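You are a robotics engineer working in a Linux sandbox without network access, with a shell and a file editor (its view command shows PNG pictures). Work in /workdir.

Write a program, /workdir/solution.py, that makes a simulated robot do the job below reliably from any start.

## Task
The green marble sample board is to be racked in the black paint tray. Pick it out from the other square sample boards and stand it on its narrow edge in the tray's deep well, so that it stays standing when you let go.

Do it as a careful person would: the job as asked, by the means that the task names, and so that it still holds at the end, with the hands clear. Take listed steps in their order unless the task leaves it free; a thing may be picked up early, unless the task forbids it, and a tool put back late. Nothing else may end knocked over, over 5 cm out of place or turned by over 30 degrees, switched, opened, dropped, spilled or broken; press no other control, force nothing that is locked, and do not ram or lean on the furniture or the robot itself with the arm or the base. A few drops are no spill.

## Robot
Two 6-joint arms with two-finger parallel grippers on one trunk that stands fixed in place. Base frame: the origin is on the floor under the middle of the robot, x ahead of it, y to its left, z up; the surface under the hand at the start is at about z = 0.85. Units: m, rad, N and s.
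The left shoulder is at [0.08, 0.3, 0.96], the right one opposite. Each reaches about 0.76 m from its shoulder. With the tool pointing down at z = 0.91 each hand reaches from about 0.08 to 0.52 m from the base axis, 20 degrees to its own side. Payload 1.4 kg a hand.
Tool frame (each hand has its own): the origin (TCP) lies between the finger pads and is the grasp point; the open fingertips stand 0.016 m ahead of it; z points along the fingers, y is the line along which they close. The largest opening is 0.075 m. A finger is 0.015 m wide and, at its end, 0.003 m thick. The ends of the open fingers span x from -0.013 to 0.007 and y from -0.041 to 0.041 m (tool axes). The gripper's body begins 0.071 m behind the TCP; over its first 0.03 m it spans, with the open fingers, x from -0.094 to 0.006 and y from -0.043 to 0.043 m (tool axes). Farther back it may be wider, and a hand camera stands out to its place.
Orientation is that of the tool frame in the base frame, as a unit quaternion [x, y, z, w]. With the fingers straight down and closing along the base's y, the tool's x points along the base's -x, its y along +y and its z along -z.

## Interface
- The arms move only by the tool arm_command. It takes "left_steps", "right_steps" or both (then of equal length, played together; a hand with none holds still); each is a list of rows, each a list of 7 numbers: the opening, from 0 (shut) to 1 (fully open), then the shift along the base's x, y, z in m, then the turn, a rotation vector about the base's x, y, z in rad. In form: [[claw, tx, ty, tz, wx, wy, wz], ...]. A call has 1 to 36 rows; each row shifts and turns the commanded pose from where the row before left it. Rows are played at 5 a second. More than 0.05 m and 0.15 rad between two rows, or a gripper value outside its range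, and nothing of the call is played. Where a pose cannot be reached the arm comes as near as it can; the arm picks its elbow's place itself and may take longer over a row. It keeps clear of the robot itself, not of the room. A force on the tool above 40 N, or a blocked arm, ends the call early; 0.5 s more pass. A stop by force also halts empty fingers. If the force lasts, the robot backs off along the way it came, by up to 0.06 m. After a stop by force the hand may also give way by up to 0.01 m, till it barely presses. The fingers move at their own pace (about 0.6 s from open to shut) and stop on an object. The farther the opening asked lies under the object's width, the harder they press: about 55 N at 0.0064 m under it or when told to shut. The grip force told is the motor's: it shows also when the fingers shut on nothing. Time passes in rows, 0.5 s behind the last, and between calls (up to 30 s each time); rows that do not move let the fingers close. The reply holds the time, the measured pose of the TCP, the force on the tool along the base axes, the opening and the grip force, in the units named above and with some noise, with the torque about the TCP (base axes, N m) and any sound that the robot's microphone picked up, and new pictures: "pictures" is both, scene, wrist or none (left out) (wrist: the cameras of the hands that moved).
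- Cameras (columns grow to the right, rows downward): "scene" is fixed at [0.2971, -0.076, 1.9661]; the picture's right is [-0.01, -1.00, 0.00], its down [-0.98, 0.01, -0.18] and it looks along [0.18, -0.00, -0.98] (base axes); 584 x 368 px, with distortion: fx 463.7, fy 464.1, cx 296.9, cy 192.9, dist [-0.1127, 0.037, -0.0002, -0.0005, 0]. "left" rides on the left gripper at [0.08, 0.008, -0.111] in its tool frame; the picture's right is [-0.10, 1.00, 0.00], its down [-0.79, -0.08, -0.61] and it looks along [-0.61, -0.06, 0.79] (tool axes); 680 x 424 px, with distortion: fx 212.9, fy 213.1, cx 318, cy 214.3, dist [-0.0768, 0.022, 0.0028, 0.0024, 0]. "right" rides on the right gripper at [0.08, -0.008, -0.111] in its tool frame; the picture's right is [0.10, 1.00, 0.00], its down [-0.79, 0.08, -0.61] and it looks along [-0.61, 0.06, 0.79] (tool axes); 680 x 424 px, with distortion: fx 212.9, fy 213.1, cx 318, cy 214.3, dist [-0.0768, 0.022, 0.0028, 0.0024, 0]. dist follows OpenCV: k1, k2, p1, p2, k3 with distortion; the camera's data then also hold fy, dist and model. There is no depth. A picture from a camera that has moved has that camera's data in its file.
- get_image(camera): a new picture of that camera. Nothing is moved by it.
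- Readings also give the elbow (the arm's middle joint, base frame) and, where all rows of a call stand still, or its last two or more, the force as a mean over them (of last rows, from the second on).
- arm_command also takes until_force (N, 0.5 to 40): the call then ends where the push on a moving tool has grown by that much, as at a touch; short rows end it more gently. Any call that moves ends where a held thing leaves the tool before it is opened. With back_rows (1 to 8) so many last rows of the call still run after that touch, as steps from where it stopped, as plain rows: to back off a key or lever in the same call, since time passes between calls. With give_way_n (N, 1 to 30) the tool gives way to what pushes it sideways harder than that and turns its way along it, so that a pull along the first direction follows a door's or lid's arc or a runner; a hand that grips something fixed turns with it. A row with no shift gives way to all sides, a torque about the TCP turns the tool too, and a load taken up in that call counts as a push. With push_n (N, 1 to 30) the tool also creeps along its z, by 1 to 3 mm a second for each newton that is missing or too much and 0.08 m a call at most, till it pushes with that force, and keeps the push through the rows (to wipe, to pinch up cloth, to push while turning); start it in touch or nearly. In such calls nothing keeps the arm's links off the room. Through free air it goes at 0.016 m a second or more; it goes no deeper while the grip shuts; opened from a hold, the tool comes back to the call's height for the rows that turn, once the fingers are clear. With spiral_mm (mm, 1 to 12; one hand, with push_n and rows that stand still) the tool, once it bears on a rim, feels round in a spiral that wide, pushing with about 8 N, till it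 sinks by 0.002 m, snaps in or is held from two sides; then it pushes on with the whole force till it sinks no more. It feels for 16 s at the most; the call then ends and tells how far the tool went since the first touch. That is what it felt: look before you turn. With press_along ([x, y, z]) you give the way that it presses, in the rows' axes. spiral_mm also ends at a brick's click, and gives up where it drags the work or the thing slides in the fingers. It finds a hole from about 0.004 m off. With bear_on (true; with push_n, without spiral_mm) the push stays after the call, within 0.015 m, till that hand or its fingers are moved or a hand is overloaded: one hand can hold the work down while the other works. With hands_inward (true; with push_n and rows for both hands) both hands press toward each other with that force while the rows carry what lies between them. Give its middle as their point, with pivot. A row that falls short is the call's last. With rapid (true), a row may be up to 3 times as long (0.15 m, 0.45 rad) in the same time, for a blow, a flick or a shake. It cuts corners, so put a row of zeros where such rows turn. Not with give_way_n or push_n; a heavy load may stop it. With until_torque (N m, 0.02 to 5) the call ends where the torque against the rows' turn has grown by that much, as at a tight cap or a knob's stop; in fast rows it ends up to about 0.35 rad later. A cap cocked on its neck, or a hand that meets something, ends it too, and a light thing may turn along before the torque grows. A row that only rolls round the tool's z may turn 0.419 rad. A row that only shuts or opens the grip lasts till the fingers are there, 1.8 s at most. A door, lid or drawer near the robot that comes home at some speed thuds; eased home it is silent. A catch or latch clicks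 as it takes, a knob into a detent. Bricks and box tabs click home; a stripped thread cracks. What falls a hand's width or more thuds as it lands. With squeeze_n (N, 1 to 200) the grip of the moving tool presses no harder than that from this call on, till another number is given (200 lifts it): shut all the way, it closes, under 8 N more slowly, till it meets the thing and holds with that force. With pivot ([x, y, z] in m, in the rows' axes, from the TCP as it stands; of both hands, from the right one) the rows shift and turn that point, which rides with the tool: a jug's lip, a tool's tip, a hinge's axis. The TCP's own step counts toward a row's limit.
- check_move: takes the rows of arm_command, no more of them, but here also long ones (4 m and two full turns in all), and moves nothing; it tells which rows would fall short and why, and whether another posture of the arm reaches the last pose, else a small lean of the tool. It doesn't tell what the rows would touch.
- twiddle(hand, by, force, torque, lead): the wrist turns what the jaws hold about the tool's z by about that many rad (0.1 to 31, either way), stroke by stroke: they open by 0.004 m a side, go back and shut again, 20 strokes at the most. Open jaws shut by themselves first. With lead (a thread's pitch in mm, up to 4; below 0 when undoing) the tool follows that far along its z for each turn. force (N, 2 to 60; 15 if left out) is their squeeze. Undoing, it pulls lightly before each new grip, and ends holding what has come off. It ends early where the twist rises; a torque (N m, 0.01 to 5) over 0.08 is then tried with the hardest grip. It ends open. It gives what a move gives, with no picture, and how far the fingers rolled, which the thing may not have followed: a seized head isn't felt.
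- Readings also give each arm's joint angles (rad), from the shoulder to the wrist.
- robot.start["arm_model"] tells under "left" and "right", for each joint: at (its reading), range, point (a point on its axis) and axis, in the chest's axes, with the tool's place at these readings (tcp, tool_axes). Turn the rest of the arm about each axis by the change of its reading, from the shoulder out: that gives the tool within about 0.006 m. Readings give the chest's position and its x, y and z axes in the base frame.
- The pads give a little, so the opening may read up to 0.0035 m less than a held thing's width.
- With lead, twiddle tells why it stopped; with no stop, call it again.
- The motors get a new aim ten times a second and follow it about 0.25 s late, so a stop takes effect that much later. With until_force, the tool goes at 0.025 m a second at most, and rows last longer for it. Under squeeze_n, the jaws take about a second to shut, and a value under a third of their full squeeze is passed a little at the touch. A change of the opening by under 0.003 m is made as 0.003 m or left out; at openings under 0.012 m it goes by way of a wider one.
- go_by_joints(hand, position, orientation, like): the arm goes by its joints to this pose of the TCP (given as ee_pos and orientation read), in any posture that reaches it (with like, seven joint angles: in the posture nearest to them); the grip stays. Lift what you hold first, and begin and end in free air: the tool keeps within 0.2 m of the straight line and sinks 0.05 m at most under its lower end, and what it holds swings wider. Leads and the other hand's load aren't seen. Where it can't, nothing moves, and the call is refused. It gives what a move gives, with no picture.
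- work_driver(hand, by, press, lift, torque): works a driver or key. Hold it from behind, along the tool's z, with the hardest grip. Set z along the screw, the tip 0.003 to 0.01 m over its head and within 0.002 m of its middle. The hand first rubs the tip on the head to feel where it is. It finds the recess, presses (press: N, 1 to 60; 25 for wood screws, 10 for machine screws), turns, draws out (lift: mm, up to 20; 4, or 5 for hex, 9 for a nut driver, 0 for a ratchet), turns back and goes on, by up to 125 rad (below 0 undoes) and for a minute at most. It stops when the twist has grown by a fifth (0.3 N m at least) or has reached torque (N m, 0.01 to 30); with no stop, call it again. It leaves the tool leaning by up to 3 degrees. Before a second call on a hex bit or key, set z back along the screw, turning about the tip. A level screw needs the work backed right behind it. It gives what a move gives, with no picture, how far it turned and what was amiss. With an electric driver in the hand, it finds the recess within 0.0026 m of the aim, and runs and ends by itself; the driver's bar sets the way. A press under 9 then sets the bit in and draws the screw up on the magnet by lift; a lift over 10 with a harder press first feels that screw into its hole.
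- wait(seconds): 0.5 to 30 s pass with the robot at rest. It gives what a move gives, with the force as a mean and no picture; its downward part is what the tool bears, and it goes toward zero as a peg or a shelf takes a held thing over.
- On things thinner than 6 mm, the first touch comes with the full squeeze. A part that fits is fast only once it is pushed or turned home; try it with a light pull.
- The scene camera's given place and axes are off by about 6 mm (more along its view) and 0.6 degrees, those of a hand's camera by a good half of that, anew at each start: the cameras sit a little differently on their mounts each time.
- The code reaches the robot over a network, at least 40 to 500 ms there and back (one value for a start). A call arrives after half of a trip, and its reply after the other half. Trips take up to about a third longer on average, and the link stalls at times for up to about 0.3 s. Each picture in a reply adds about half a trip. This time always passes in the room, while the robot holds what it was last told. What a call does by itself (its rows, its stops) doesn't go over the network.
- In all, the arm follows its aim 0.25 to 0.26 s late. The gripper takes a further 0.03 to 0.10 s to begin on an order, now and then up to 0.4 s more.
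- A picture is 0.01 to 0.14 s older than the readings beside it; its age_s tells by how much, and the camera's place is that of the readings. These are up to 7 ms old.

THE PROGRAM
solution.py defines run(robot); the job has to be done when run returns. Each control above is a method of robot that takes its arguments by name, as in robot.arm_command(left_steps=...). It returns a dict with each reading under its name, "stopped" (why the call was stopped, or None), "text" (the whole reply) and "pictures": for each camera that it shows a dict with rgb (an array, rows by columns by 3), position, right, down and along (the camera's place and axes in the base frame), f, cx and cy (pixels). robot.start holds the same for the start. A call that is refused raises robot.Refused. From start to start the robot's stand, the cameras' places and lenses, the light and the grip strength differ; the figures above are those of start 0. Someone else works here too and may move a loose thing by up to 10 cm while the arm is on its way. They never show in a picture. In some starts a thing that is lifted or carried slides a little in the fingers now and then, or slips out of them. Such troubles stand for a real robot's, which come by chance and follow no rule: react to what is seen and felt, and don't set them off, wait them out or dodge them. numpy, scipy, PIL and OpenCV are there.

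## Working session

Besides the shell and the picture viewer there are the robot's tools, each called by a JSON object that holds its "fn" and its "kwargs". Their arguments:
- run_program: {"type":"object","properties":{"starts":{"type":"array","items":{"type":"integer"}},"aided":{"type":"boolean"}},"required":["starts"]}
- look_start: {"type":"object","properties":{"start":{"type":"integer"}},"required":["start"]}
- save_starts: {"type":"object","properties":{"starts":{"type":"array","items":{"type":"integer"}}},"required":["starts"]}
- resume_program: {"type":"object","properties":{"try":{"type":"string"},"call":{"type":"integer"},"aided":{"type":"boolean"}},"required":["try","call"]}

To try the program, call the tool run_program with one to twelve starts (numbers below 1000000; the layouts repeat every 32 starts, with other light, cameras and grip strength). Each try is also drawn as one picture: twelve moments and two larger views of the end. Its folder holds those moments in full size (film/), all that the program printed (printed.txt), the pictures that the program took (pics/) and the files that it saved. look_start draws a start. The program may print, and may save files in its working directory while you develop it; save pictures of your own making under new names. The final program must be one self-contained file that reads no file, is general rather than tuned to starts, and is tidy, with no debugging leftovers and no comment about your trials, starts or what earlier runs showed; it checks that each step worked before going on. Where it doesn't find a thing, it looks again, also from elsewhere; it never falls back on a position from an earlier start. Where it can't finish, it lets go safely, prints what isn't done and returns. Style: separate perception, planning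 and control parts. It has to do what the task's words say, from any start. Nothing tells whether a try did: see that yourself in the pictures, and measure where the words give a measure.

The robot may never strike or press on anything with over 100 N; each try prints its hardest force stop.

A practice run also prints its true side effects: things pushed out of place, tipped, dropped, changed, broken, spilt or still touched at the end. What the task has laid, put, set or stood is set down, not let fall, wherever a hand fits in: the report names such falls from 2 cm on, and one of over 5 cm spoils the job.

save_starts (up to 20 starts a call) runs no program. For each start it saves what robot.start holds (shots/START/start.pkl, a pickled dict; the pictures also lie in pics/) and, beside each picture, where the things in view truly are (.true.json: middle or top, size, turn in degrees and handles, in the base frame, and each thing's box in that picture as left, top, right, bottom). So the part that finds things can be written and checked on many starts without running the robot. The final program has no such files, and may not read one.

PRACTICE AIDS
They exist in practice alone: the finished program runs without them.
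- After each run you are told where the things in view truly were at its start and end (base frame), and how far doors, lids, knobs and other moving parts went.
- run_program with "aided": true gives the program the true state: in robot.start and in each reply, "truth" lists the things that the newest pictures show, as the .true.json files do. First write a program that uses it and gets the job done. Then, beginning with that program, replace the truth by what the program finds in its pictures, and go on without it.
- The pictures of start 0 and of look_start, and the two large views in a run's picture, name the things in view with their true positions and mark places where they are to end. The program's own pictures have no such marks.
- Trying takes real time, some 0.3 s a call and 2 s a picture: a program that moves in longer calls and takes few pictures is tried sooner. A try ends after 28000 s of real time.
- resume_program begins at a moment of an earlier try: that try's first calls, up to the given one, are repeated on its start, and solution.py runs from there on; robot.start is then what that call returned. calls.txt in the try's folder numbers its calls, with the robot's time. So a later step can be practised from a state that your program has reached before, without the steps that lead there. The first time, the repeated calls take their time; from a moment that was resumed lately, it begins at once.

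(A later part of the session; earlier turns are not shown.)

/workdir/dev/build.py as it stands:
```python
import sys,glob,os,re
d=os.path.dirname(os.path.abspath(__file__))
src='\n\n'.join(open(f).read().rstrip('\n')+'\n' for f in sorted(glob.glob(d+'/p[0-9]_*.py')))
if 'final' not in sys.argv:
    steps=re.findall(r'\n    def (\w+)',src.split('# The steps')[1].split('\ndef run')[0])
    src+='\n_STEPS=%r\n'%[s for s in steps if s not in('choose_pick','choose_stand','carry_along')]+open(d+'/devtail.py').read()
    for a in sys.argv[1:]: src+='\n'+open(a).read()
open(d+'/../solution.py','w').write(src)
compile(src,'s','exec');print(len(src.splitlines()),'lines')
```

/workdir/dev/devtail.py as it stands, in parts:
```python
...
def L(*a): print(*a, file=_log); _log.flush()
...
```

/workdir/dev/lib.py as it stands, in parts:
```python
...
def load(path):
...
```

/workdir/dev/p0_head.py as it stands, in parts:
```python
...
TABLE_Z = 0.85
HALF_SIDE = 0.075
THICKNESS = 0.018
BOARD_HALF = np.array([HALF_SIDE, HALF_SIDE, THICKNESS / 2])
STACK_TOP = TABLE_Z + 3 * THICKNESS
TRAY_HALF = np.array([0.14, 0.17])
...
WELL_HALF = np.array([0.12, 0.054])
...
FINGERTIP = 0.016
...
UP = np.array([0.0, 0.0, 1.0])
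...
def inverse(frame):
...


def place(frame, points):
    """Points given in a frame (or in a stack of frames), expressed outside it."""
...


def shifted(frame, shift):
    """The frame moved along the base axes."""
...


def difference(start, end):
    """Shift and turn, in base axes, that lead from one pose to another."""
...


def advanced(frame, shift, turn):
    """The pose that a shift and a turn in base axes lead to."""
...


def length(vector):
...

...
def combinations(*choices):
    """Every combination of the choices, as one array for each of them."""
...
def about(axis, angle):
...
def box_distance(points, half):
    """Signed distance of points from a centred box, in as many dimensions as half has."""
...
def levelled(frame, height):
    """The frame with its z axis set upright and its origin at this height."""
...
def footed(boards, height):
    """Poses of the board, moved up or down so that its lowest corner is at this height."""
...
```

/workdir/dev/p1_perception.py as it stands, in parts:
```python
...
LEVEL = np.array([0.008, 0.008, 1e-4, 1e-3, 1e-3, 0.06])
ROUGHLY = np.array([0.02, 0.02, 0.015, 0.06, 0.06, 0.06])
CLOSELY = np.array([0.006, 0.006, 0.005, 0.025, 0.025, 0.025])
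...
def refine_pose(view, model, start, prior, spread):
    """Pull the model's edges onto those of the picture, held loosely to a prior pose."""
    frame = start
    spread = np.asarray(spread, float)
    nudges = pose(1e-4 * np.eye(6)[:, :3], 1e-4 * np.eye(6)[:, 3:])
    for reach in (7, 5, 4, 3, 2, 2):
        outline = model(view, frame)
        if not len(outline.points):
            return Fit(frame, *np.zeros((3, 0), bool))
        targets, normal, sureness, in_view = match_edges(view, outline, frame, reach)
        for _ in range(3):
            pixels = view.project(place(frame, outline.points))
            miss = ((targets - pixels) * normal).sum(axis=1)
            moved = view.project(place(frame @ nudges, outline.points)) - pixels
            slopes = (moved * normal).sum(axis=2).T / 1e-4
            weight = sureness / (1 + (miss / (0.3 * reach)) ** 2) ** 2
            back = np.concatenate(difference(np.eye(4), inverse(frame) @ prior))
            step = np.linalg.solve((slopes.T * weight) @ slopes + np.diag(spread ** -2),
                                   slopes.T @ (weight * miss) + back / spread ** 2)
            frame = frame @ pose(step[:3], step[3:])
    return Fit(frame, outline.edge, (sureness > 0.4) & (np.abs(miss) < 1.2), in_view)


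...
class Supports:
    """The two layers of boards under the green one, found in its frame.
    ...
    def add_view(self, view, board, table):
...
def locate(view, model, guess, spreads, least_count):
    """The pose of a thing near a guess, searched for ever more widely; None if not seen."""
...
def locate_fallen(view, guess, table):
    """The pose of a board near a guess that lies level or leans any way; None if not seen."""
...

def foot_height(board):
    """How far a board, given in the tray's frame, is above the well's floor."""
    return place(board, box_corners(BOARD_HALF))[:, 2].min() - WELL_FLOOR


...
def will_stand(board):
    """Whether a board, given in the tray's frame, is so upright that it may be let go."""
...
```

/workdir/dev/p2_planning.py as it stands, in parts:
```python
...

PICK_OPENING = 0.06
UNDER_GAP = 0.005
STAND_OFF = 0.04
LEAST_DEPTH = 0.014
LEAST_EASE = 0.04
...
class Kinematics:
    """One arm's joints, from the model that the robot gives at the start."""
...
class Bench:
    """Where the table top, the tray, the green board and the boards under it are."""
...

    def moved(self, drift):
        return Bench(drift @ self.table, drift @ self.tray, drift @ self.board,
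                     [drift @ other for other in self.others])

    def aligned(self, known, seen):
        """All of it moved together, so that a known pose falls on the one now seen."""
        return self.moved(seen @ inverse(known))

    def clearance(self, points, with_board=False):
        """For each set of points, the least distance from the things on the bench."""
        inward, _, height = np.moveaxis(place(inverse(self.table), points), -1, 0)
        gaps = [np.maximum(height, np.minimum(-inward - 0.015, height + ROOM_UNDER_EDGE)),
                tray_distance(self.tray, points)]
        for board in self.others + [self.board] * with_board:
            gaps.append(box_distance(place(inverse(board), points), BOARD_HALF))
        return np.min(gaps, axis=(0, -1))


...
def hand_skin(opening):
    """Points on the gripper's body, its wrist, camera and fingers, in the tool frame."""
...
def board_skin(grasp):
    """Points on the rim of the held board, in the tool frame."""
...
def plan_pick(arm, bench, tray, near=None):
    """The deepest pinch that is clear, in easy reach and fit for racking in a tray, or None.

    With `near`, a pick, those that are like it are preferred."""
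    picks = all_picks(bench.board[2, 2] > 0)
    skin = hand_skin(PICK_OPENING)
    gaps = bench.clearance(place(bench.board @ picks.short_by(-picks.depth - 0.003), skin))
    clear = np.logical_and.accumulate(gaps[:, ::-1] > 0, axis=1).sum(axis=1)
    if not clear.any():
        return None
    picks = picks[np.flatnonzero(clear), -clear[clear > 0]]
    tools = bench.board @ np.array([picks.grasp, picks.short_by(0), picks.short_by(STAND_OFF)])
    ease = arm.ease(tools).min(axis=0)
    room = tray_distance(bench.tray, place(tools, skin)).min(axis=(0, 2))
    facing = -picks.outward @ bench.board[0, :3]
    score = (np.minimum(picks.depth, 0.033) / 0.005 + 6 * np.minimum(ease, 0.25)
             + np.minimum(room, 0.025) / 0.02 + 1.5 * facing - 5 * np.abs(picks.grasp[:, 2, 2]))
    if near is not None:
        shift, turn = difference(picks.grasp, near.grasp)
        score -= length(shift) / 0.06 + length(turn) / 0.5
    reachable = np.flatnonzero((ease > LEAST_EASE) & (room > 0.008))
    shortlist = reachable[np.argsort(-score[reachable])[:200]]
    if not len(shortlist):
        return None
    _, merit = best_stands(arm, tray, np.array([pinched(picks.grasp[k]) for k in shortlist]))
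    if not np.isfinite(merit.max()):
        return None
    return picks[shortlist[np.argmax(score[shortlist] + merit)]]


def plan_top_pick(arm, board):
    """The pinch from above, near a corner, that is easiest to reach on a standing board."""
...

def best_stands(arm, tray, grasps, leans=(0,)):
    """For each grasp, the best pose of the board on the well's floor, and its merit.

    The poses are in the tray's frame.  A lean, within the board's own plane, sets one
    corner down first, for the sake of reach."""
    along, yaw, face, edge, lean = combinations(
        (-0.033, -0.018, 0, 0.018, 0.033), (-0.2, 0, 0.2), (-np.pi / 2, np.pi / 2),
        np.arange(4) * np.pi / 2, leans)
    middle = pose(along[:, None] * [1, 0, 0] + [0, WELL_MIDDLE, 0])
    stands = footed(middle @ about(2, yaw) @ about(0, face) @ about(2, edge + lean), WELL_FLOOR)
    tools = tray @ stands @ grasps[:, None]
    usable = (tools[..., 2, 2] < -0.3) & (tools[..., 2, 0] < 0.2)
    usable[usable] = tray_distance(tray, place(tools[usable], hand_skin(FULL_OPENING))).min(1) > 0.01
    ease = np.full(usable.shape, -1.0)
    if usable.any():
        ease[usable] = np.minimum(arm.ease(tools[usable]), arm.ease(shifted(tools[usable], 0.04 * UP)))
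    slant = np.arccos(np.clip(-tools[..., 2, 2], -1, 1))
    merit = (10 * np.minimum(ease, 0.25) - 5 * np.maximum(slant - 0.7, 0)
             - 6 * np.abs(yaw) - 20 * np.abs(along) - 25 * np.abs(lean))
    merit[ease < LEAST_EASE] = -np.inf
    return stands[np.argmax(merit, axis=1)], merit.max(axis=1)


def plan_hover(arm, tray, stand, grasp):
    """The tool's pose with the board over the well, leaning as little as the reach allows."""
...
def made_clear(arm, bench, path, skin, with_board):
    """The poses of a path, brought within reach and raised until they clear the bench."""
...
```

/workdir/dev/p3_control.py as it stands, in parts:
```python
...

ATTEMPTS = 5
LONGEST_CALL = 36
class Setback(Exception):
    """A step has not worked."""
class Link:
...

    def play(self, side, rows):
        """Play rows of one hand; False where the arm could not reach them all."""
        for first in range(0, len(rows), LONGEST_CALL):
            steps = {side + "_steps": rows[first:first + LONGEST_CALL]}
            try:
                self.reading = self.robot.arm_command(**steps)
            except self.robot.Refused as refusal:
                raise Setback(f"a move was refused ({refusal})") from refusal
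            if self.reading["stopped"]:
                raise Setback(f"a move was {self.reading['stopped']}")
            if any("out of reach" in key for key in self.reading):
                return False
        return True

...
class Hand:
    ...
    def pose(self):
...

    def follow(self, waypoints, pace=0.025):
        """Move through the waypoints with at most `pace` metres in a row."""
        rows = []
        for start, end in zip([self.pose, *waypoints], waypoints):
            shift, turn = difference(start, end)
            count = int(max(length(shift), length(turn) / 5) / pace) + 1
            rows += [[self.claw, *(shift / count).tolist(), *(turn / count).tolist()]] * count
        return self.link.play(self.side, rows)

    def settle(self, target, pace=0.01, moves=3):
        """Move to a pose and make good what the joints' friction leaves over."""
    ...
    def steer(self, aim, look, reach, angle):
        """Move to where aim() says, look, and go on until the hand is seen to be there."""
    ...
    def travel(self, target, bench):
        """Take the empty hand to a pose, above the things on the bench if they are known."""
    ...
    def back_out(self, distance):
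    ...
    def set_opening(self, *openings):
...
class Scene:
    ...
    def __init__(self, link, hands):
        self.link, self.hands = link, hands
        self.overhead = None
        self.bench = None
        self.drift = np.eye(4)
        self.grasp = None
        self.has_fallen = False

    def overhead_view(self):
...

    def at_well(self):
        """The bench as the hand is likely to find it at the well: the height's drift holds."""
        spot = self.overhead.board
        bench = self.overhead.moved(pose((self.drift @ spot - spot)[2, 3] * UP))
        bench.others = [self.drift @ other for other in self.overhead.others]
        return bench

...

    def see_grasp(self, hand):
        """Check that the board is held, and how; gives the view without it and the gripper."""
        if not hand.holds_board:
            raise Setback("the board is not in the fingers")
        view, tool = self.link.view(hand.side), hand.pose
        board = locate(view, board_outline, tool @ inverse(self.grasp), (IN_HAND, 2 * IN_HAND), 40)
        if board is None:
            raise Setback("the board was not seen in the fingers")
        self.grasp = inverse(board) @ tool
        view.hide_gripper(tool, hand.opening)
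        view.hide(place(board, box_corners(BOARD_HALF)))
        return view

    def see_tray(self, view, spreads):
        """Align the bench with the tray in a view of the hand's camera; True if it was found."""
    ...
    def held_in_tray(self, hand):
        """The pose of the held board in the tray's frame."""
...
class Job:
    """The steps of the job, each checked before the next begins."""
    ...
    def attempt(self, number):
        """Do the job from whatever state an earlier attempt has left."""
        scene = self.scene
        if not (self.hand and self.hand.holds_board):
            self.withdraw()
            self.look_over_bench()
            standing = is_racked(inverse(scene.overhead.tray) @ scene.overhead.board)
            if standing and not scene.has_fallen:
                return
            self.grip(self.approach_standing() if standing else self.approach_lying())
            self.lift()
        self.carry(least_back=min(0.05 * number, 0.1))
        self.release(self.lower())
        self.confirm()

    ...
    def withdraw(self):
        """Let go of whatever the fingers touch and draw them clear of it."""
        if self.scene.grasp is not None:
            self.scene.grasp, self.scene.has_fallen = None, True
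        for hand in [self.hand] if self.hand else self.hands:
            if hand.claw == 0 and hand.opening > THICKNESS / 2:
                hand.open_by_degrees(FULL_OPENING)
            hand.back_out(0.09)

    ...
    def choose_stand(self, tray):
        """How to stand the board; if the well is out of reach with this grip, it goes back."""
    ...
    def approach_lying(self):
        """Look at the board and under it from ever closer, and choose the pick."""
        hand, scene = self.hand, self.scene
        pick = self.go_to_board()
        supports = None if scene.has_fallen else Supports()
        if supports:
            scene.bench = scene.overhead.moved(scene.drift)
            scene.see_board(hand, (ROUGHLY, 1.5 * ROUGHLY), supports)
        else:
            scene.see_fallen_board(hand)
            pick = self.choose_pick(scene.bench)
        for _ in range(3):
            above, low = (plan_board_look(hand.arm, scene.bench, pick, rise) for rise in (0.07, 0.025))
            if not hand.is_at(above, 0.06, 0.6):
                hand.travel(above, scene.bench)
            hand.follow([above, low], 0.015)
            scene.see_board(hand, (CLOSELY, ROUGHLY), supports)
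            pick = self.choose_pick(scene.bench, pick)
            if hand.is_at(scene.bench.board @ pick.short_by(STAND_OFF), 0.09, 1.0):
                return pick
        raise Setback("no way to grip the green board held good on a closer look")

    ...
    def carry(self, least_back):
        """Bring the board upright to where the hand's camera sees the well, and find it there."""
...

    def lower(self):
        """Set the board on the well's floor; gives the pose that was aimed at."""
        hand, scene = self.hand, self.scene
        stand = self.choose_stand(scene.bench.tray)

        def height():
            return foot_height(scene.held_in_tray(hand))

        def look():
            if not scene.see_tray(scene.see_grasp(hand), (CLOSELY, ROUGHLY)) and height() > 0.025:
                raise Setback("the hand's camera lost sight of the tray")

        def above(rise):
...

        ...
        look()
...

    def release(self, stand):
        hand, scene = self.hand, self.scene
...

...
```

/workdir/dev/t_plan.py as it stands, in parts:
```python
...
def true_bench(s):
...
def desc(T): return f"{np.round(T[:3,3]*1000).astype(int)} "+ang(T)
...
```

View /workdir/runs/017_start104/film.png

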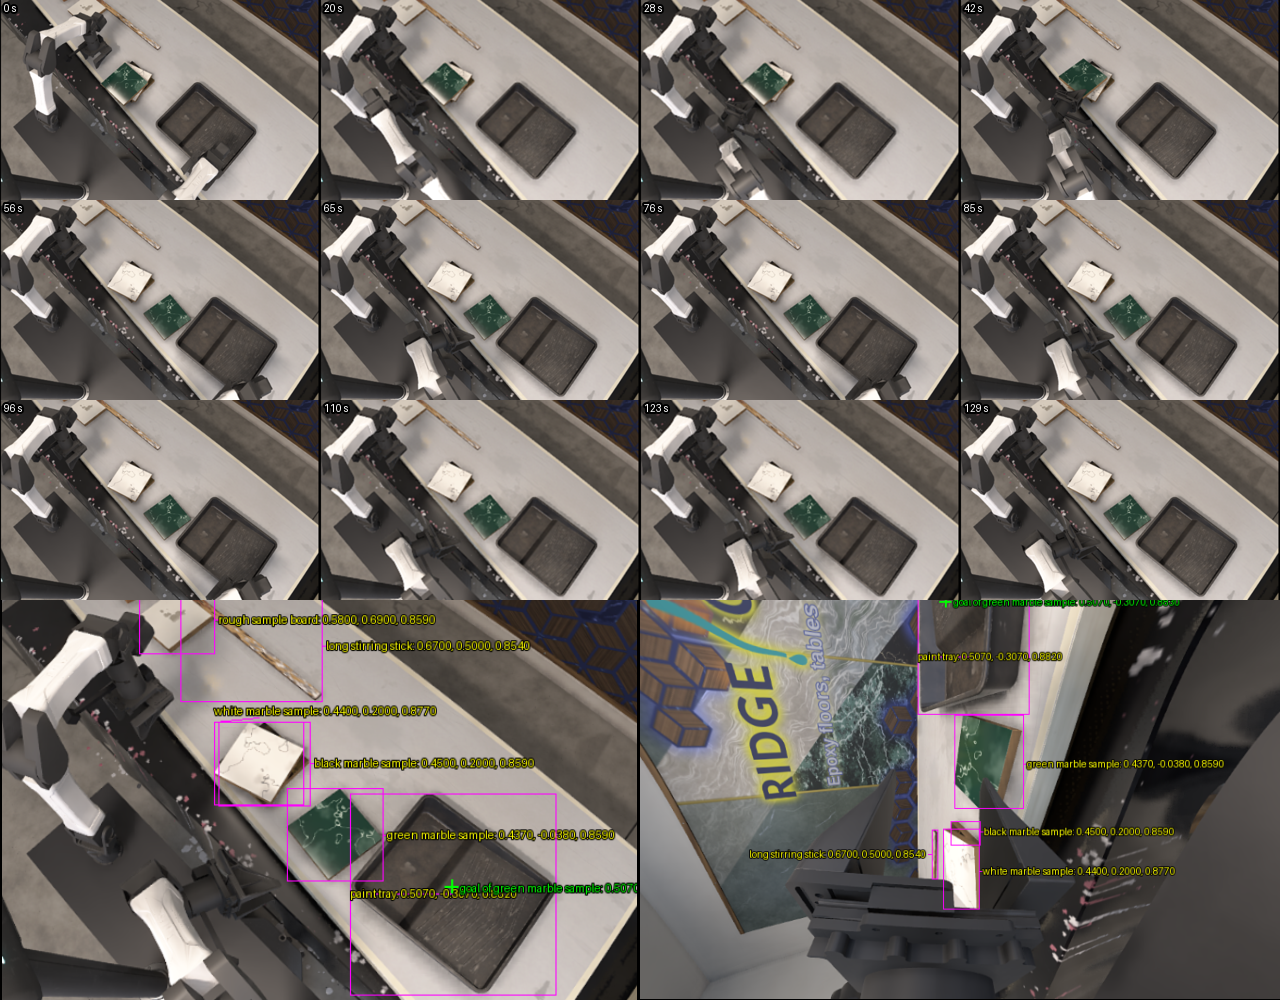

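```bash
cd /workdir/dev; python3 - <<'E'
p=open('p2_planning.py').read()
p=p.replace('''    def moved(self, drift):
        return Bench(drift @ self.table, drift @ self.tray, drift @ self.board,
                     [drift @ other for other in self.others])

    def aligned(self, known, seen):
        """All of it moved together, so that a known pose falls on the one now seen."""
        return self.moved(seen @ inverse(known))
''','''    def aligned(self, known, seen):
        """All of it moved together, so that a known pose falls on the one now seen."""
        drift = seen @ inverse(known)
        return Bench(drift @ self.table, drift @ self.tray, drift @ self.board,
                     [drift @ other for other in self.others])
''')
p=p.replace("-inward - 0.015","-inward - 0.008")
p=p.replace("PICK_OPENING = 0.06\n","PICK_OPENING = 0.06\nDRAG_OPENING = 0.04\nOVERHANG = 0.04\n")
p=p.replace('''def best_stands(''','''def plan_lane(bench):
    """The shifts, sideways and then out, that make a board overhang the table's edge.

    The lane keeps off the stack and, where it can, off the tray."""
    board = levelled(inverse(bench.table) @ bench.board, THICKNESS / 2)
    out = board[0, 3] - (HALF_SIDE - OVERHANG)
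    aside = np.linspace(-0.2, 0.2, 21)
    shifts = aside[:, None, None] * [0, 1, 0] + np.linspace(0, out, 8)[:, None] * [-1, 0, 0]
    rim = place(bench.table, place(board, board_skin(np.eye(4))) + shifts[:, :, None])

    def overlap(frame, half):
        return np.maximum(0.01 - box_distance(place(inverse(frame), rim), half).min(axis=(1, 2)), 0)

    cost = (0.15 * np.abs(aside) + overlap(bench.tray, TRAY_HALF - 0.015)
            + sum(5 * overlap(other, BOARD_HALF[:2]) for other in bench.others))
    best = np.argmin(cost)
    return np.array([[0, 0, 0], shifts[best, 0], shifts[best, -1]]) @ bench.table[:3, :3].T


def plan_drag(arm, bench):
    """Tool poses that draw the board along its lane by two fingertips on its middle, or None."""
    middle = bench.board[:3, 3] + THICKNESS / 2 * UP
    heading, slant = combinations(np.linspace(-0.6, 0.6, 5), np.radians([10, 20, 30, 40, 50]))
    away = middle - arm.shoulder
    touch = (pose(middle) @ about(2, np.arctan2(away[1], away[0]) + heading) @ about(1, np.pi - slant)
             @ pose([0.003, 0, -FINGERTIP]))
    lane = plan_lane(bench)
    paths = shifted(np.repeat(touch[:, None], len(lane), axis=1), lane)
    ease = np.minimum(arm.ease(paths), arm.ease(shifted(paths, 0.06 * UP))).min(axis=1)
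    room = bench.clearance(place(paths, hand_skin(DRAG_OPENING))).min(axis=1)
    best = np.argmax(4 * np.minimum(ease, 0.2) + 50 * np.minimum(room, 0.012) - 0.2 * slant)
    return paths[best] if ease[best] > LEAST_EASE and room[best] > 0 else None


def plan_shove(tray, home):
    """The shift that brings a tray home, and that of a board in the well which pushes it there."""
    way = (home - tray)[:3, 3] @ tray[:3, :3] * [1, 1, 0]
    way[np.abs(way) < 0.015] = 0
    play = np.append(WELL_HALF - [HALF_SIDE, THICKNESS / 2] + 0.005, 0)
    return tray[:3, :3] @ way, tray[:3, :3] @ (way + np.sign(way) * play)


def best_stands(''')
open('p2_planning.py','w').write(p)

s=open('p1_perception.py').read()
s=s.replace('''def foot_height(board):''','''def rested(board):
    """A lying board's pose, put right: it is level on the table or stack, or leans on the table."""
    if abs(board[2, 2]) < np.cos(0.1):
        return footed(board, TABLE_Z)
    top = min((TABLE_Z + THICKNESS, STACK_TOP), key=lambda z: abs(z - THICKNESS / 2 - board[2, 3]))
    return levelled(board, top - THICKNESS / 2) @ about(0, 0 if board[2, 2] > 0 else np.pi)


def foot_height(board):''')
open('p1_perception.py','w').write(s)

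c=open('p3_control.py').read()
c=c.replace("ATTEMPTS = 5","ATTEMPTS = 6")
c=c.replace("def play(self, side, rows):","def play(self, side, rows, **options):").replace("arm_command(**steps)","arm_command(**steps, **options)")
c=c.replace("def follow(self, waypoints, pace=0.025):","def follow(self, waypoints, pace=0.025, **options):").replace("return self.link.play(self.side, rows)","return self.link.play(self.side, rows, **options)")
c=c.replace('''        self.drift = np.eye(4)
        self.grasp = None
        self.has_fallen = False
''','''        self.drift = np.zeros(3), np.zeros(3)
        self.grasp = None
        self.has_fallen = False
        self.tray_home = None
''')
old=c[c.index('    def at_well(self):'):c.index('    def see_grasp')]
new='''    def note_fall(self):
        self.grasp, self.has_fallen = None, True
        if self.tray_home is None:
            self.tray_home = self.overhead.tray

    def tray_is_astray(self):
        """Whether the falling board has shoved the tray from its place."""
        return (self.tray_home is not None
                and length(difference(self.overhead.tray, self.tray_home)[0]) > 0.03)

    def at_board(self):
        """The bench as the hand is likely to find it at the board."""
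        return self.overhead.aligned(self.overhead.board, advanced(self.overhead.board, *self.drift))

    def at_well(self):
        """The bench as the hand is likely to find it at the well: only the height's drift holds."""
        return self.overhead.aligned(np.eye(4), pose(self.drift[0] * UP))

    def align_with_board(self, board):
        self.drift = difference(self.overhead.board, board)
        self.bench = self.at_board()

    def see_board(self, hand, spreads, supports=None):
        view = hand.view()
        board = locate(view, board_outline, self.bench.board, spreads, 60)
        if board is None:
            raise Setback("the hand's camera did not find the green board")
        self.align_with_board(board)
        if supports:
            supports.add_view(view, board, self.bench.table)
            self.overhead.others = [self.overhead.board @ frame for frame in supports.frames]
            self.bench = self.at_board()

    def see_fallen_board(self, hand):
        """How the board lies is seen from the hand, where it lies from overhead."""
        board = locate_fallen(hand.view(), self.bench.board, self.bench.table)
        if board is None:
            raise Setback("the hand's camera did not find the fallen board")
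        guess = rested(self.overhead.table @ inverse(self.bench.table) @ board)
        found = locate(self.overhead_view(), board_outline, guess, (2 * LEVEL,), 50)
        self.overhead.board = guess if found is None else found
        self.align_with_board(board)

'''
c=c.replace(old,new)
c=c.replace('''        if self.scene.grasp is not None:
            self.scene.grasp, self.scene.has_fallen = None, True
''','''        if self.scene.grasp is not None:
            self.scene.note_fall()
''')
c=c.replace('''        self.carry(least_back=min(0.05 * number, 0.1))
        self.release(self.lower())
''','''        least_back = min(0.03 * number, 0.09)
        self.carry(least_back)
        if scene.tray_is_astray():
            self.push_tray_home()
            self.carry(least_back)
        self.release(self.lower())
''')
old=c[c.index('''        supports = None if scene.has_fallen else Supports()'''):c.index('''        for _ in range(3):
            above, low''')]
new='''        if scene.has_fallen:
            supports, pick = None, self.pick_of_fallen()
        else:
            supports = Supports()
            scene.see_board(hand, (ROUGHLY, 1.5 * ROUGHLY), supports)
'''
c=c.replace(old,new)
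c=c.replace('''                break
        return pick

    def approach_lying''','''                break
        scene.bench = scene.at_board()
        return pick

    def pick_of_fallen(self):
        """A pick on the fallen board; if it offers none, it is drawn to the table's edge."""
        hand, scene = self.hand, self.scene
        scene.see_fallen_board(hand)
        pick = plan_pick(hand.arm, scene.bench, scene.at_well().tray)
        if pick is not None and pick.depth > LEAST_DEPTH + 0.005:
            return pick
        self.draw_to_edge()
        raise Setback("the fallen board had to be drawn to the table's edge first")

    def draw_to_edge(self):
        hand, scene = self.hand, self.scene
        path = plan_drag(hand.arm, scene.overhead)
        if path is None:
            raise Setback("the fallen board can be neither gripped nor drawn to the edge")
        hand.set_opening(DRAG_OPENING)
        hand.travel(shifted(path[0], 0.08 * UP), scene.bench)
        scene.see_board(hand, (ROUGHLY, 1.5 * ROUGHLY))
        path = shifted(path, scene.drift[0])
        hand.settle(shifted(path[0], 0.015 * UP))
        hand.follow([shifted(path[0], -0.015 * UP)], 0.004)
        for end in (path[1], path[2], path[2]):
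            level = shifted(end, (hand.pose - end)[2, 3] * UP)
            hand.follow([level], 0.008, push_n=8, press_along=[0, 0, -1])
        hand.follow([shifted(hand.pose, 0.05 * UP)], 0.012)

    def approach_lying''')
old=c[c.index('    def lower(self):'):c.index('    def release(self')]
new='''    def look_at_well(self):
        hand, scene = self.hand, self.scene
        found = scene.see_tray(scene.see_grasp(hand), (CLOSELY, ROUGHLY))
        if not found and foot_height(scene.held_in_tray(hand)) > 0.025:
            raise Setback("the hand's camera lost sight of the tray")

    def above(self, stand, rise):
        """The tool's pose that holds the board this far above a stand."""
        return self.scene.bench.tray @ shifted(stand, rise * UP) @ self.scene.grasp

    def enter_well(self):
        """Bring the board to just above the well's floor; gives the stand that is aimed at."""
        hand, scene = self.hand, self.scene
        stand = self.choose_stand(scene.bench.tray)
        hover = plan_hover(hand.arm, scene.bench.tray, stand, scene.grasp)
        hand.follow([hover, self.above(stand, 0.055)], 0.012)
        self.look_at_well()
        hand.steer(lambda: self.above(stand, 0.015), self.look_at_well, 0.006, 0.045)
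        return stand

    def push_tray_home(self):
        """Push the tray back to where it stood, with the board against the well's wall."""
        hand, scene = self.hand, self.scene
        start = self.above(self.enter_well(), 0.015)
        way, stroke = plan_shove(scene.overhead.tray, scene.tray_home)
        hand.settle(shifted(start, stroke), 0.008, moves=2)
        hand.follow([shifted(start, way)], 0.012)
        scene.overhead.tray = shifted(scene.overhead.tray, way)

    def lower(self):
        """Set the board on the well's floor; gives the stand that was aimed at."""
        hand, scene = self.hand, self.scene
        stand = self.enter_well()
        for rise in (-0.012, -0.003, -0.003):
            hand.follow([self.above(stand, rise)], 0.004)
            self.look_at_well()
            board = scene.held_in_tray(hand)
            if foot_height(board) < 0.005 and will_stand(board):
                break
        if foot_height(board) > 0.01 or not will_stand(board):
            raise Setback("the board did not come down upright on the well's floor")
        return stand

'''
c=c.replace(old,new)
open('p3_control.py','w').write(c)
b=open('build.py').read().replace("'carry_along')","'carry_along','above','look_at_well')"); open('build.py','w').write(b)
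E
cat > x_drop.py <<'E'
# drop the board on purpose part way along the first carry
import hashlib
_first=[True]
_ca=Job.carry_along
def _dropalong(self,path):
    if not _first[0]: return _ca(self,path)
    _first[0]=False
    hand,scene=self.hand,self.scene
    h=int(hashlib.md5(hand.link.robot.start['pictures']['scene']['rgb'].tobytes()).hexdigest(),16)
    frac=_SPOTS[h%len(_SPOTS)]
    skin = np.vstack([hand_skin(THICKNESS), board_skin(scene.grasp)])
    path = made_clear(hand.arm, scene.bench, path, skin, with_board=False)[:frac+1]
    for k in range(0,len(path),6): hand.follow(list(path[k:k+6]))
    L('!! DROP at',frac)
    try: hand.set_opening(0.0225,0.0225,0.0225,0.0225)
    except Setback: pass
    hand.set_opening(0.04); hand.back_out(0.02); hand.set_opening(0)
    raise Setback('dropped')
Job.carry_along=_dropalong
E
echo "_SPOTS=[0,1,2,3,4,5,6,7,8,9,10]" > x_spots.py; python3 build.py x_drop.py x_spots.py
cat > t_drag.py <<'E'
from t_plan import *
st=pickle.load(open(f'../shots/5/start.pkl','rb'));arm=Kinematics(st,'right')
for s,bp,yaw,dt in ((5,(0.437,-0.138),-9,-0.107),(5,(0.508,-0.116),-5,-0.095),(5,(0.528,-0.051),-21,0),(0,(0.62,-0.05),30,0),(2,(0.6,0.15),10,0),(2,(0.56,0.08),40,0)):
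    b=true_bench(s); b.tray=shifted(b.tray,[0,dt,0]); b.board=pose([*bp,0.859],np.radians(yaw)*UP)
    P=plan_drag(arm,b); print(s,bp,'lane',plan_lane(b)[1:,:2].ravel(), None if P is None else desc(P[0]))
    b.board=shifted(b.board,plan_lane(b)[2]); p=plan_pick(arm,b,b.tray); print('    pick',p and (desc(p.grasp),p.depth.round(3)))
E
python3 t_drag.py
```

```text
1553 lines
5 (0.437, -0.138) lane [ 0.     0.    -0.09   0.009] [ 431 -137  883] yaw-10 pitch80
    pick ('[-56  -6  12] yaw20 pitch14', np.float64(0.026))
5 (0.508, -0.116) lane [ 0.     0.    -0.158  0.017] [ 500 -114  882] yaw-11 pitch70
    pick ('[-55  43  11] yaw30 pitch20', np.float64(0.023))
5 (0.528, -0.051) lane [-0.006 -0.06  -0.177 -0.042] None
    pick ('[-44 -54  10] yaw20 pitch14', np.float64(0.038))
0 (0.62, -0.05) lane [-0.008 -0.08  -0.172 -0.062] None
    pick ('[-42  40   9] yaw-50 pitch14', np.float64(0.041))
2 (0.6, 0.15) lane [-0.01  -0.099 -0.198 -0.08 ] None
    pick ('[-45  43   8] yaw40 pitch20', np.float64(0.032))
2 (0.56, 0.08) lane [-0.006 -0.06  -0.162 -0.043] None
    pick ('[-39  52   8] yaw-50 pitch14', np.float64(0.044))
```

```bash
cd /workdir/dev; cat > /tmp/d.py <<'E'
import sys; sys.path.insert(0,'/workdir/dev')
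from t_plan import *
st=pickle.load(open(f'/workdir/shots/5/start.pkl','rb'));arm=Kinematics(st,'right')
import os; os.chdir('/workdir/dev')
for s,bp,yaw,dt in ((5,(0.528,-0.051),-21,0),(2,(0.6,0.15),10,0)):
    bench=true_bench(s); bench.tray=shifted(bench.tray,[0,dt,0]); bench.board=pose([*bp,0.859],np.radians(yaw)*UP)
    middle = bench.board[:3, 3] + THICKNESS / 2 * UP
    heading, slant = combinations(np.linspace(-0.6, 0.6, 5), np.radians([10, 20, 30, 40, 50]))
    away = middle - arm.shoulder
    touch = (pose(middle) @ about(2, np.arctan2(away[1], away[0]) + heading) @ about(1, np.pi - slant) @ pose([0.003, 0, -FINGERTIP]))
    lane = plan_lane(bench)
    paths = shifted(np.repeat(touch[:, None], len(lane), axis=1), lane)
    ease = np.minimum(arm.ease(paths), arm.ease(shifted(paths, 0.06 * UP))).min(axis=1)
    room = bench.clearance(place(paths, hand_skin(DRAG_OPENING))).min(axis=1)
    print(np.hstack([ease.reshape(5,5).round(2),(room.reshape(5,5)*1000).round()]))
E
python3 /tmp/d.py
```

```text
[[ -0.7    0.01   0.55   0.82   0.68 -16.   -16.   -15.   -15.   -16.  ]
 [ -0.62   0.19   0.67   0.71   0.53 -13.   -14.   -15.   -22.   -26.  ]
 [ -0.61   0.23   0.71   0.65   0.46 -10.   -10.   -12.   -34.   -45.  ]
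 [ -0.68   0.17   0.66   0.66   0.47  -9.   -10.   -11.   -34.   -60.  ]
 [ -0.83  -0.01   0.53   0.73   0.56   0.    -4.   -10.   -34.   -60.  ]]
[[ -2.88  -1.96  -1.9   -1.52  -0.87 -10.   -10.   -11.   -13.   -16.  ]
 [ -2.86  -1.87  -1.69  -1.22  -0.52  -9.   -10.   -11.   -34.   -52.  ]
 [ -2.84  -1.82  -1.62  -1.12  -0.41  -1.    -5.   -10.   -34.   -60.  ]
 [ -2.85  -1.82  -1.68  -1.21  -0.55   9.     4.    -9.   -34.   -60.  ]
 [ -2.87  -1.99  -1.83  -1.27  -0.93  11.    11.    -9.   -34.   -60.  ]]
```

```bash
cd /workdir/dev; python3 - <<'E'
p=open('p2_planning.py').read()
old=p[p.index('def plan_drag'):p.index('def plan_shove')]
new='''def plan_drag(arm, bench):
    """Tool poses that draw the board along its lane by the fingertips on its middle, or None."""
    middle = bench.board[:3, 3] + THICKNESS / 2 * UP
    heading, slant, roll = combinations(np.linspace(-0.6, 0.6, 5), np.radians(np.arange(10, 61, 10)),
                                        (0, np.pi / 2, -np.pi / 2))
    heading += np.arctan2(*(middle - arm.shoulder)[1::-1])
    tip_to_tool = np.sin(roll)[:, None] * [0, DRAG_OPENING / 2, 0] + [0.003, 0, -FINGERTIP]
    touch = (pose(middle) @ about(2, heading) @ about(1, np.pi - slant) @ about(2, roll)
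             @ pose(tip_to_tool))
    lane = plan_lane(bench)
    paths = shifted(np.repeat(touch[:, None], len(lane), axis=1), lane)
    ease = np.minimum(arm.ease(paths), arm.ease(shifted(paths, 0.06 * UP))).min(axis=1)
    room = bench.clearance(place(paths, hand_skin(DRAG_OPENING)))
    score = 4 * np.minimum(ease, 0.2) + 30 * np.minimum(room, 0.012).sum(axis=1) - 0.3 * slant
    score[(ease < LEAST_EASE) | (room[:, 0] < 0.003)] = -np.inf
    return paths[np.argmax(score)] if np.isfinite(score.max()) else None


'''
p=p.replace(old,new); open('p2_planning.py','w').write(p)
E
python3 t_drag.py | grep lane;  python3 build.py x_drop.py x_spots.py
```

```text
5 (0.437, -0.138) lane [ 0.     0.    -0.09   0.009] [ 431 -137  883] yaw-10 pitch80
5 (0.508, -0.116) lane [ 0.     0.    -0.158  0.017] [ 522 -107  887] yaw23 pitch80
5 (0.528, -0.051) lane [-0.006 -0.06  -0.177 -0.042] [542 -51 890] yaw12 pitch70
0 (0.62, -0.05) lane [-0.008 -0.08  -0.172 -0.062] [625 -52 893] yaw8 pitch50
2 (0.6, 0.15) lane [-0.01  -0.099 -0.198 -0.08 ] [603 149 894] yaw58 pitch40
2 (0.56, 0.08) lane [-0.006 -0.06  -0.162 -0.043] [566  79 893] yaw21 pitch50
1556 lines
```

{"fn": "run_program", "kwargs": {"starts": [120,121,122,123,124,125], "aided": true}}

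```text
start 120: the program ran to its end; ended at 294 s after 129 calls; force stops 1, the hardest at 40 N; side effects: paint tray was pushed out of place; picture: runs/018_start120/film.png
truly, at the start (base frame, m): green marble sample middle [0.41, 0.1, 0.895], turned -90.0 degrees; paint tray middle [0.5, -0.3, 0.882], turned -90.0 degrees; white marble sample middle [0.44, 0.1, 0.877], turned -75.0 degrees; black marble sample middle [0.45, 0.1, 0.859], turned -90.0 degrees; long stirring stick middle [0.67, 0.4, 0.854], turned -90.0 degrees; rough sample board middle [0.58, 0.59, 0.859], turned -90.0 degrees
truly, at the end (base frame, m): green marble sample middle [0.441, -0.109, 0.859], turned -95.0 degrees; paint tray middle [0.503, -0.385, 0.882], turned -87.0 degrees; white marble sample middle [0.44, 0.1, 0.877], turned -75.0 degrees; black marble sample middle [0.45, 0.1, 0.859], turned -90.0 degrees; rough sample board middle [0.58, 0.59, 0.859], turned -90.0 degrees; long stirring stick middle [0.67, 0.4, 0.854], turned -90.0 degrees
Attempt 1: dropped.
Attempt 2: the fallen board had to be drawn to the table's edge first.
Attempt 3: the fallen board had to be drawn to the table's edge first.
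Attempt 4: a move was stopped in row 6 (right hand): the force on the tool passed its limit at 40 N (the readings are from after the stop); the commanded pose is now the measured one.
Attempt 5: the fallen board had to be drawn to the table's edge first.
Attempt 6: the fallen board had to be drawn to the table's edge first.
Not done: the green board has not been stood in the tray's well.

start 121: the program ran to its end; ended at 166 s after 100 calls; force stops 0; side effects: none; picture: runs/018_start121/film.png
truly, at the start (base frame, m): green marble sample middle [0.41, 0.15, 0.895], turned -90.0 degrees; paint tray middle [0.5, -0.25, 0.882], turned -90.0 degrees; white marble sample middle [0.44, 0.15, 0.877], turned -75.0 degrees; black marble sample middle [0.45, 0.15, 0.859], turned -90.0 degrees; long stirring stick middle [0.67, 0.45, 0.854], turned -90.0 degrees; rough sample board middle [0.58, 0.64, 0.859], turned -90.0 degrees
truly, at the end (base frame, m): green marble sample middle [0.502, -0.172, 0.929], turned 178.0 degrees; paint tray middle [0.5, -0.267, 0.882], turned -92.0 degrees; white marble sample middle [0.468, 0.176, 0.877], turned -79.0 degrees; black marble sample middle [0.461, 0.158, 0.859], turned -90.0 degrees; rough sample board middle [0.58, 0.64, 0.859], turned -90.0 degrees; long stirring stick middle [0.67, 0.45, 0.854], turned -90.0 degrees
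Attempt 1: dropped.
Done: the green board stands on its edge in the tray's well.

start 122: the program ran to its end; ended at 84 s after 47 calls; force stops 0; side effects: none; picture: runs/018_start122/film.png
truly, at the start (base frame, m): green marble sample middle [0.41, 0.1, 0.895], turned -90.0 degrees; paint tray middle [0.5, -0.3, 0.882], turned -90.0 degrees; white marble sample middle [0.44, 0.1, 0.877], turned -75.0 degrees; black marble sample middle [0.45, 0.1, 0.859], turned -90.0 degrees; long stirring stick middle [0.67, 0.4, 0.854], turned -90.0 degrees; rough sample board middle [0.58, 0.59, 0.859], turned -90.0 degrees
truly, at the end (base frame, m): green marble sample middle [0.499, -0.204, 0.929], turned -180.0 degrees; paint tray middle [0.5, -0.3, 0.882], turned -90.0 degrees; rough sample board middle [0.58, 0.59, 0.859], turned -90.0 degrees; white marble sample middle [0.44, 0.1, 0.877], turned -75.0 degrees; black marble sample middle [0.45, 0.1, 0.859], turned -90.0 degrees; long stirring stick middle [0.67, 0.4, 0.854], turned -90.0 degrees
Attempt 1: dropped.
Done: the green board stands on its edge in the tray's well.

start 123: the program ran to its end; ended at 90 s after 59 calls; force stops 0; side effects: none; picture: runs/018_start123/film.png
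truly, at the start (base frame, m): green marble sample middle [0.41, 0.15, 0.895], turned -90.0 degrees; paint tray middle [0.5, -0.25, 0.882], turned -90.0 degrees; white marble sample middle [0.44, 0.15, 0.877], turned -75.0 degrees; black marble sample middle [0.45, 0.15, 0.859], turned -90.0 degrees; long stirring stick middle [0.67, 0.45, 0.854], turned -90.0 degrees; rough sample board middle [0.58, 0.64, 0.859], turned -90.0 degrees
truly, at the end (base frame, m): green marble sample middle [0.535, -0.147, 0.896], turned 179.0 degrees; paint tray middle [0.499, -0.25, 0.882], turned -91.0 degrees; white marble sample middle [0.44, 0.15, 0.877], turned -75.0 degrees; black marble sample middle [0.45, 0.15, 0.859], turned -90.0 degrees; rough sample board middle [0.58, 0.64, 0.859], turned -90.0 degrees; long stirring stick middle [0.67, 0.45, 0.854], turned -90.0 degrees
Attempt 1: dropped.
Attempt 2: no edge of the green board can be gripped.
Attempt 3: no edge of the green board can be gripped.
Attempt 4: no edge of the green board can be gripped.
Attempt 5: no edge of the green board can be gripped.
Attempt 6: no edge of the green board can be gripped.
Not done: the green board has not been stood in the tray's well.

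start 124: the program ran to its end; ended at 102 s after 59 calls; force stops 0; side effects: none; picture: runs/018_start124/film.png
truly, at the start (base frame, m): green marble sample middle [0.41, 0.15, 0.895], turned -90.0 degrees; paint tray middle [0.5, -0.25, 0.882], turned -90.0 degrees; white marble sample middle [0.44, 0.15, 0.877], turned -75.0 degrees; black marble sample middle [0.45, 0.15, 0.859], turned -90.0 degrees; long stirring stick middle [0.67, 0.45, 0.854], turned -90.0 degrees; rough sample board middle [0.58, 0.64, 0.859], turned -90.0 degrees
truly, at the end (base frame, m): green marble sample middle [0.463, -0.159, 0.896], turned 180.0 degrees; paint tray middle [0.499, -0.263, 0.882], turned -90.0 degrees; white marble sample middle [0.442, 0.15, 0.877], turned -75.0 degrees; black marble sample middle [0.45, 0.15, 0.859], turned -90.0 degrees; rough sample board middle [0.58, 0.64, 0.859], turned -90.0 degrees; long stirring stick middle [0.67, 0.45, 0.854], turned -90.0 degrees
Attempt 1: dropped.
Attempt 2: no edge of the green board can be gripped.
Attempt 3: no edge of the green board can be gripped.
Attempt 4: no edge of the green board can be gripped.
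Attempt 5: no edge of the green board can be gripped.
Attempt 6: no edge of the green board can be gripped.
Not done: the green board has not been stood in the tray's well.

start 125: the program ran to its end; ended at 104 s after 59 calls; force stops 0; side effects: none; picture: runs/018_start125/film.png
truly, at the start (base frame, m): green marble sample middle [0.41, 0.15, 0.895], turned -90.0 degrees; paint tray middle [0.5, -0.25, 0.882], turned -90.0 degrees; white marble sample middle [0.44, 0.15, 0.877], turned -75.0 degrees; black marble sample middle [0.45, 0.15, 0.859], turned -90.0 degrees; long stirring stick middle [0.67, 0.45, 0.854], turned -90.0 degrees; rough sample board middle [0.58, 0.64, 0.859], turned -90.0 degrees
truly, at the end (base frame, m): green marble sample middle [0.519, -0.152, 0.896], turned 179.0 degrees; paint tray middle [0.5, -0.255, 0.882], turned -91.0 degrees; white marble sample middle [0.44, 0.15, 0.877], turned -75.0 degrees; black marble sample middle [0.45, 0.15, 0.859], turned -90.0 degrees; rough sample board middle [0.58, 0.64, 0.859], turned -90.0 degrees; long stirring stick middle [0.67, 0.45, 0.854], turned -90.0 degrees
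Attempt 1: dropped.
Attempt 2: no edge of the green board can be gripped.
Attempt 3: no edge of the green board can be gripped.
Attempt 4: no edge of the green board can be gripped.
Attempt 5: no edge of the green board can be gripped.
Attempt 6: no edge of the green board can be gripped.
Not done: the green board has not been stood in the tray's well.
```

```bash
cd /workdir; ls; ls dev; wc -l dev/p*.py; cat dev/p0_head.py
```

```text
dev
pics
runs
shots
solution.py
start0
base.py
build.py
devtail.py
kin.py
lib.py
mont.py
old2
p0_head.py
p1_perception.py
p2_planning.py
p3_control.py
summ.py
t1.py
t_carry.py
t_drag.py
t_edge.py
t_pile.py
t_place.py
t_plan.py
t_plan2.py
t_plan3.py
t_scene.py
t_sup.py
t_top.py
t_wrist.py
vis.py
x_drop.py
x_spots.py
  137 dev/p0_head.py
  457 dev/p1_perception.py
  338 dev/p2_planning.py
  524 dev/p3_control.py
 1456 total
"""Rack the green marble sample board on its narrow edge in the paint tray's deep well.

The right hand takes the board by its faces where it overhangs what it lies on, turns it
upright, sets it on the floor of the well and lets go by degrees.  The arm's readings are
only roughly true, so every close move is steered by what the hand's camera sees.

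Poses are 4 x 4 matrices in the base frame.  Board frame: origin in its middle, z out of the
marble face.  Tray frame: origin on the table under its middle, y toward the well, z up.
"""
import itertools

import cv2
import numpy as np
from scipy.spatial.transform import Rotation

TABLE_Z = 0.85
HALF_SIDE = 0.075
THICKNESS = 0.018
BOARD_HALF = np.array([HALF_SIDE, HALF_SIDE, THICKNESS / 2])
STACK_TOP = TABLE_Z + 3 * THICKNESS

TRAY_HALF = np.array([0.14, 0.17])
TRAY_HEIGHT = 0.065
WELL_MIDDLE = 0.096
WELL_HALF = np.array([0.12, 0.054])
WELL_FLOOR = 0.004

FULL_OPENING = 0.075
FINGERTIP = 0.016
CAMERA_PLACE = np.array([0.08, 0, -0.111])
CAMERA_AXIS = np.array([-0.61, 0, 0.79])
UP = np.array([0.0, 0.0, 1.0])


# ======================================================================================
# Geometry
# ======================================================================================

def pose(position=(0, 0, 0), turn=(0, 0, 0)):
    """Pose from a position and a rotation vector; both may be stacks."""
    position, turn = np.broadcast_arrays(np.asarray(position, float), np.asarray(turn, float))
    out = np.zeros(position.shape[:-1] + (4, 4))
    out[..., :3, :3] = Rotation.from_rotvec(turn.reshape(-1, 3).copy()).as_matrix().reshape(
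        position.shape + (3,))
    out[..., :3, 3] = position
    out[..., 3, 3] = 1
    return out


def pose_from_axes(position, x, y, z):
    out = np.eye(4)
    out[:3, :3] = Rotation.from_matrix(np.column_stack([x, y, z])).as_matrix()
    out[:3, 3] = position
    return out


def inverse(frame):
    return np.linalg.inv(frame)


def place(frame, points):
    """Points given in a frame (or in a stack of frames), expressed outside it."""
    return points @ np.swapaxes(frame[..., :3, :3], -1, -2) + frame[..., None, :3, 3]


def shifted(frame, shift):
    """The frame moved along the base axes."""
    out = frame.copy()
    out[..., :3, 3] += shift
    return out


def difference(start, end):
    """Shift and turn, in base axes, that lead from one pose to another."""
    turn = end[..., :3, :3] @ np.swapaxes(start[..., :3, :3], -1, -2)
    return end[..., :3, 3] - start[..., :3, 3], Rotation.from_matrix(turn).as_rotvec()


def advanced(frame, shift, turn):
    """The pose that a shift and a turn in base axes lead to."""
    out = shifted(frame, shift)
    out[..., :3, :3] = Rotation.from_rotvec(turn).as_matrix() @ frame[..., :3, :3]
    return out


def length(vector):
    return np.linalg.norm(vector, axis=-1)


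def unit(vector):
    return vector / np.maximum(length(vector)[..., None], 1e-9)


def ramp(value, zero_at, one_at):
    return np.clip((value - zero_at) / (one_at - zero_at), 0, 1)


def combinations(*choices):
    """Every combination of the choices, as one array for each of them."""
    return np.array(list(itertools.product(*choices))).T


def about(axis, angle):
    return pose(turn=np.asarray(angle)[..., None] * np.eye(3)[axis])


def box_corners(half):
    return np.array(list(itertools.product((-1, 1), repeat=3))) * half


def box_distance(points, half):
    """Signed distance of points from a centred box, in as many dimensions as half has."""
    beyond = np.abs(points[..., :len(half)]) - half
    return length(np.maximum(beyond, 0)) + np.minimum(beyond.max(axis=-1), 0)


def levelled(frame, height):
    """The frame with its z axis set upright and its origin at this height."""
    return pose([*frame[:2, 3], height], np.arctan2(frame[1, 0], frame[0, 0]) * UP)


def footed(boards, height):
    """Poses of the board, moved up or down so that its lowest corner is at this height."""
    lowest = place(boards, box_corners(BOARD_HALF))[..., 2].min(axis=-1)
    return shifted(boards, (height - lowest)[..., None] * UP)


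def finger_points(opening, side):
    """Corners of one wedge-shaped finger in the tool frame: tip, knuckle and root."""
    points = np.array([[-0.013, 0, FINGERTIP], [0.007, 0, FINGERTIP],
                       [-0.013, 0.003, FINGERTIP], [0.007, 0.003, FINGERTIP],
                       [-0.012, 0.036, -0.04], [-0.06, 0.036, -0.04],
                       [-0.005, 0, -0.071], [-0.08, 0, -0.071], [-0.005, 0.012, -0.071]])
    points[:, 1] = side * (points[:, 1] + opening / 2)
    return points
```

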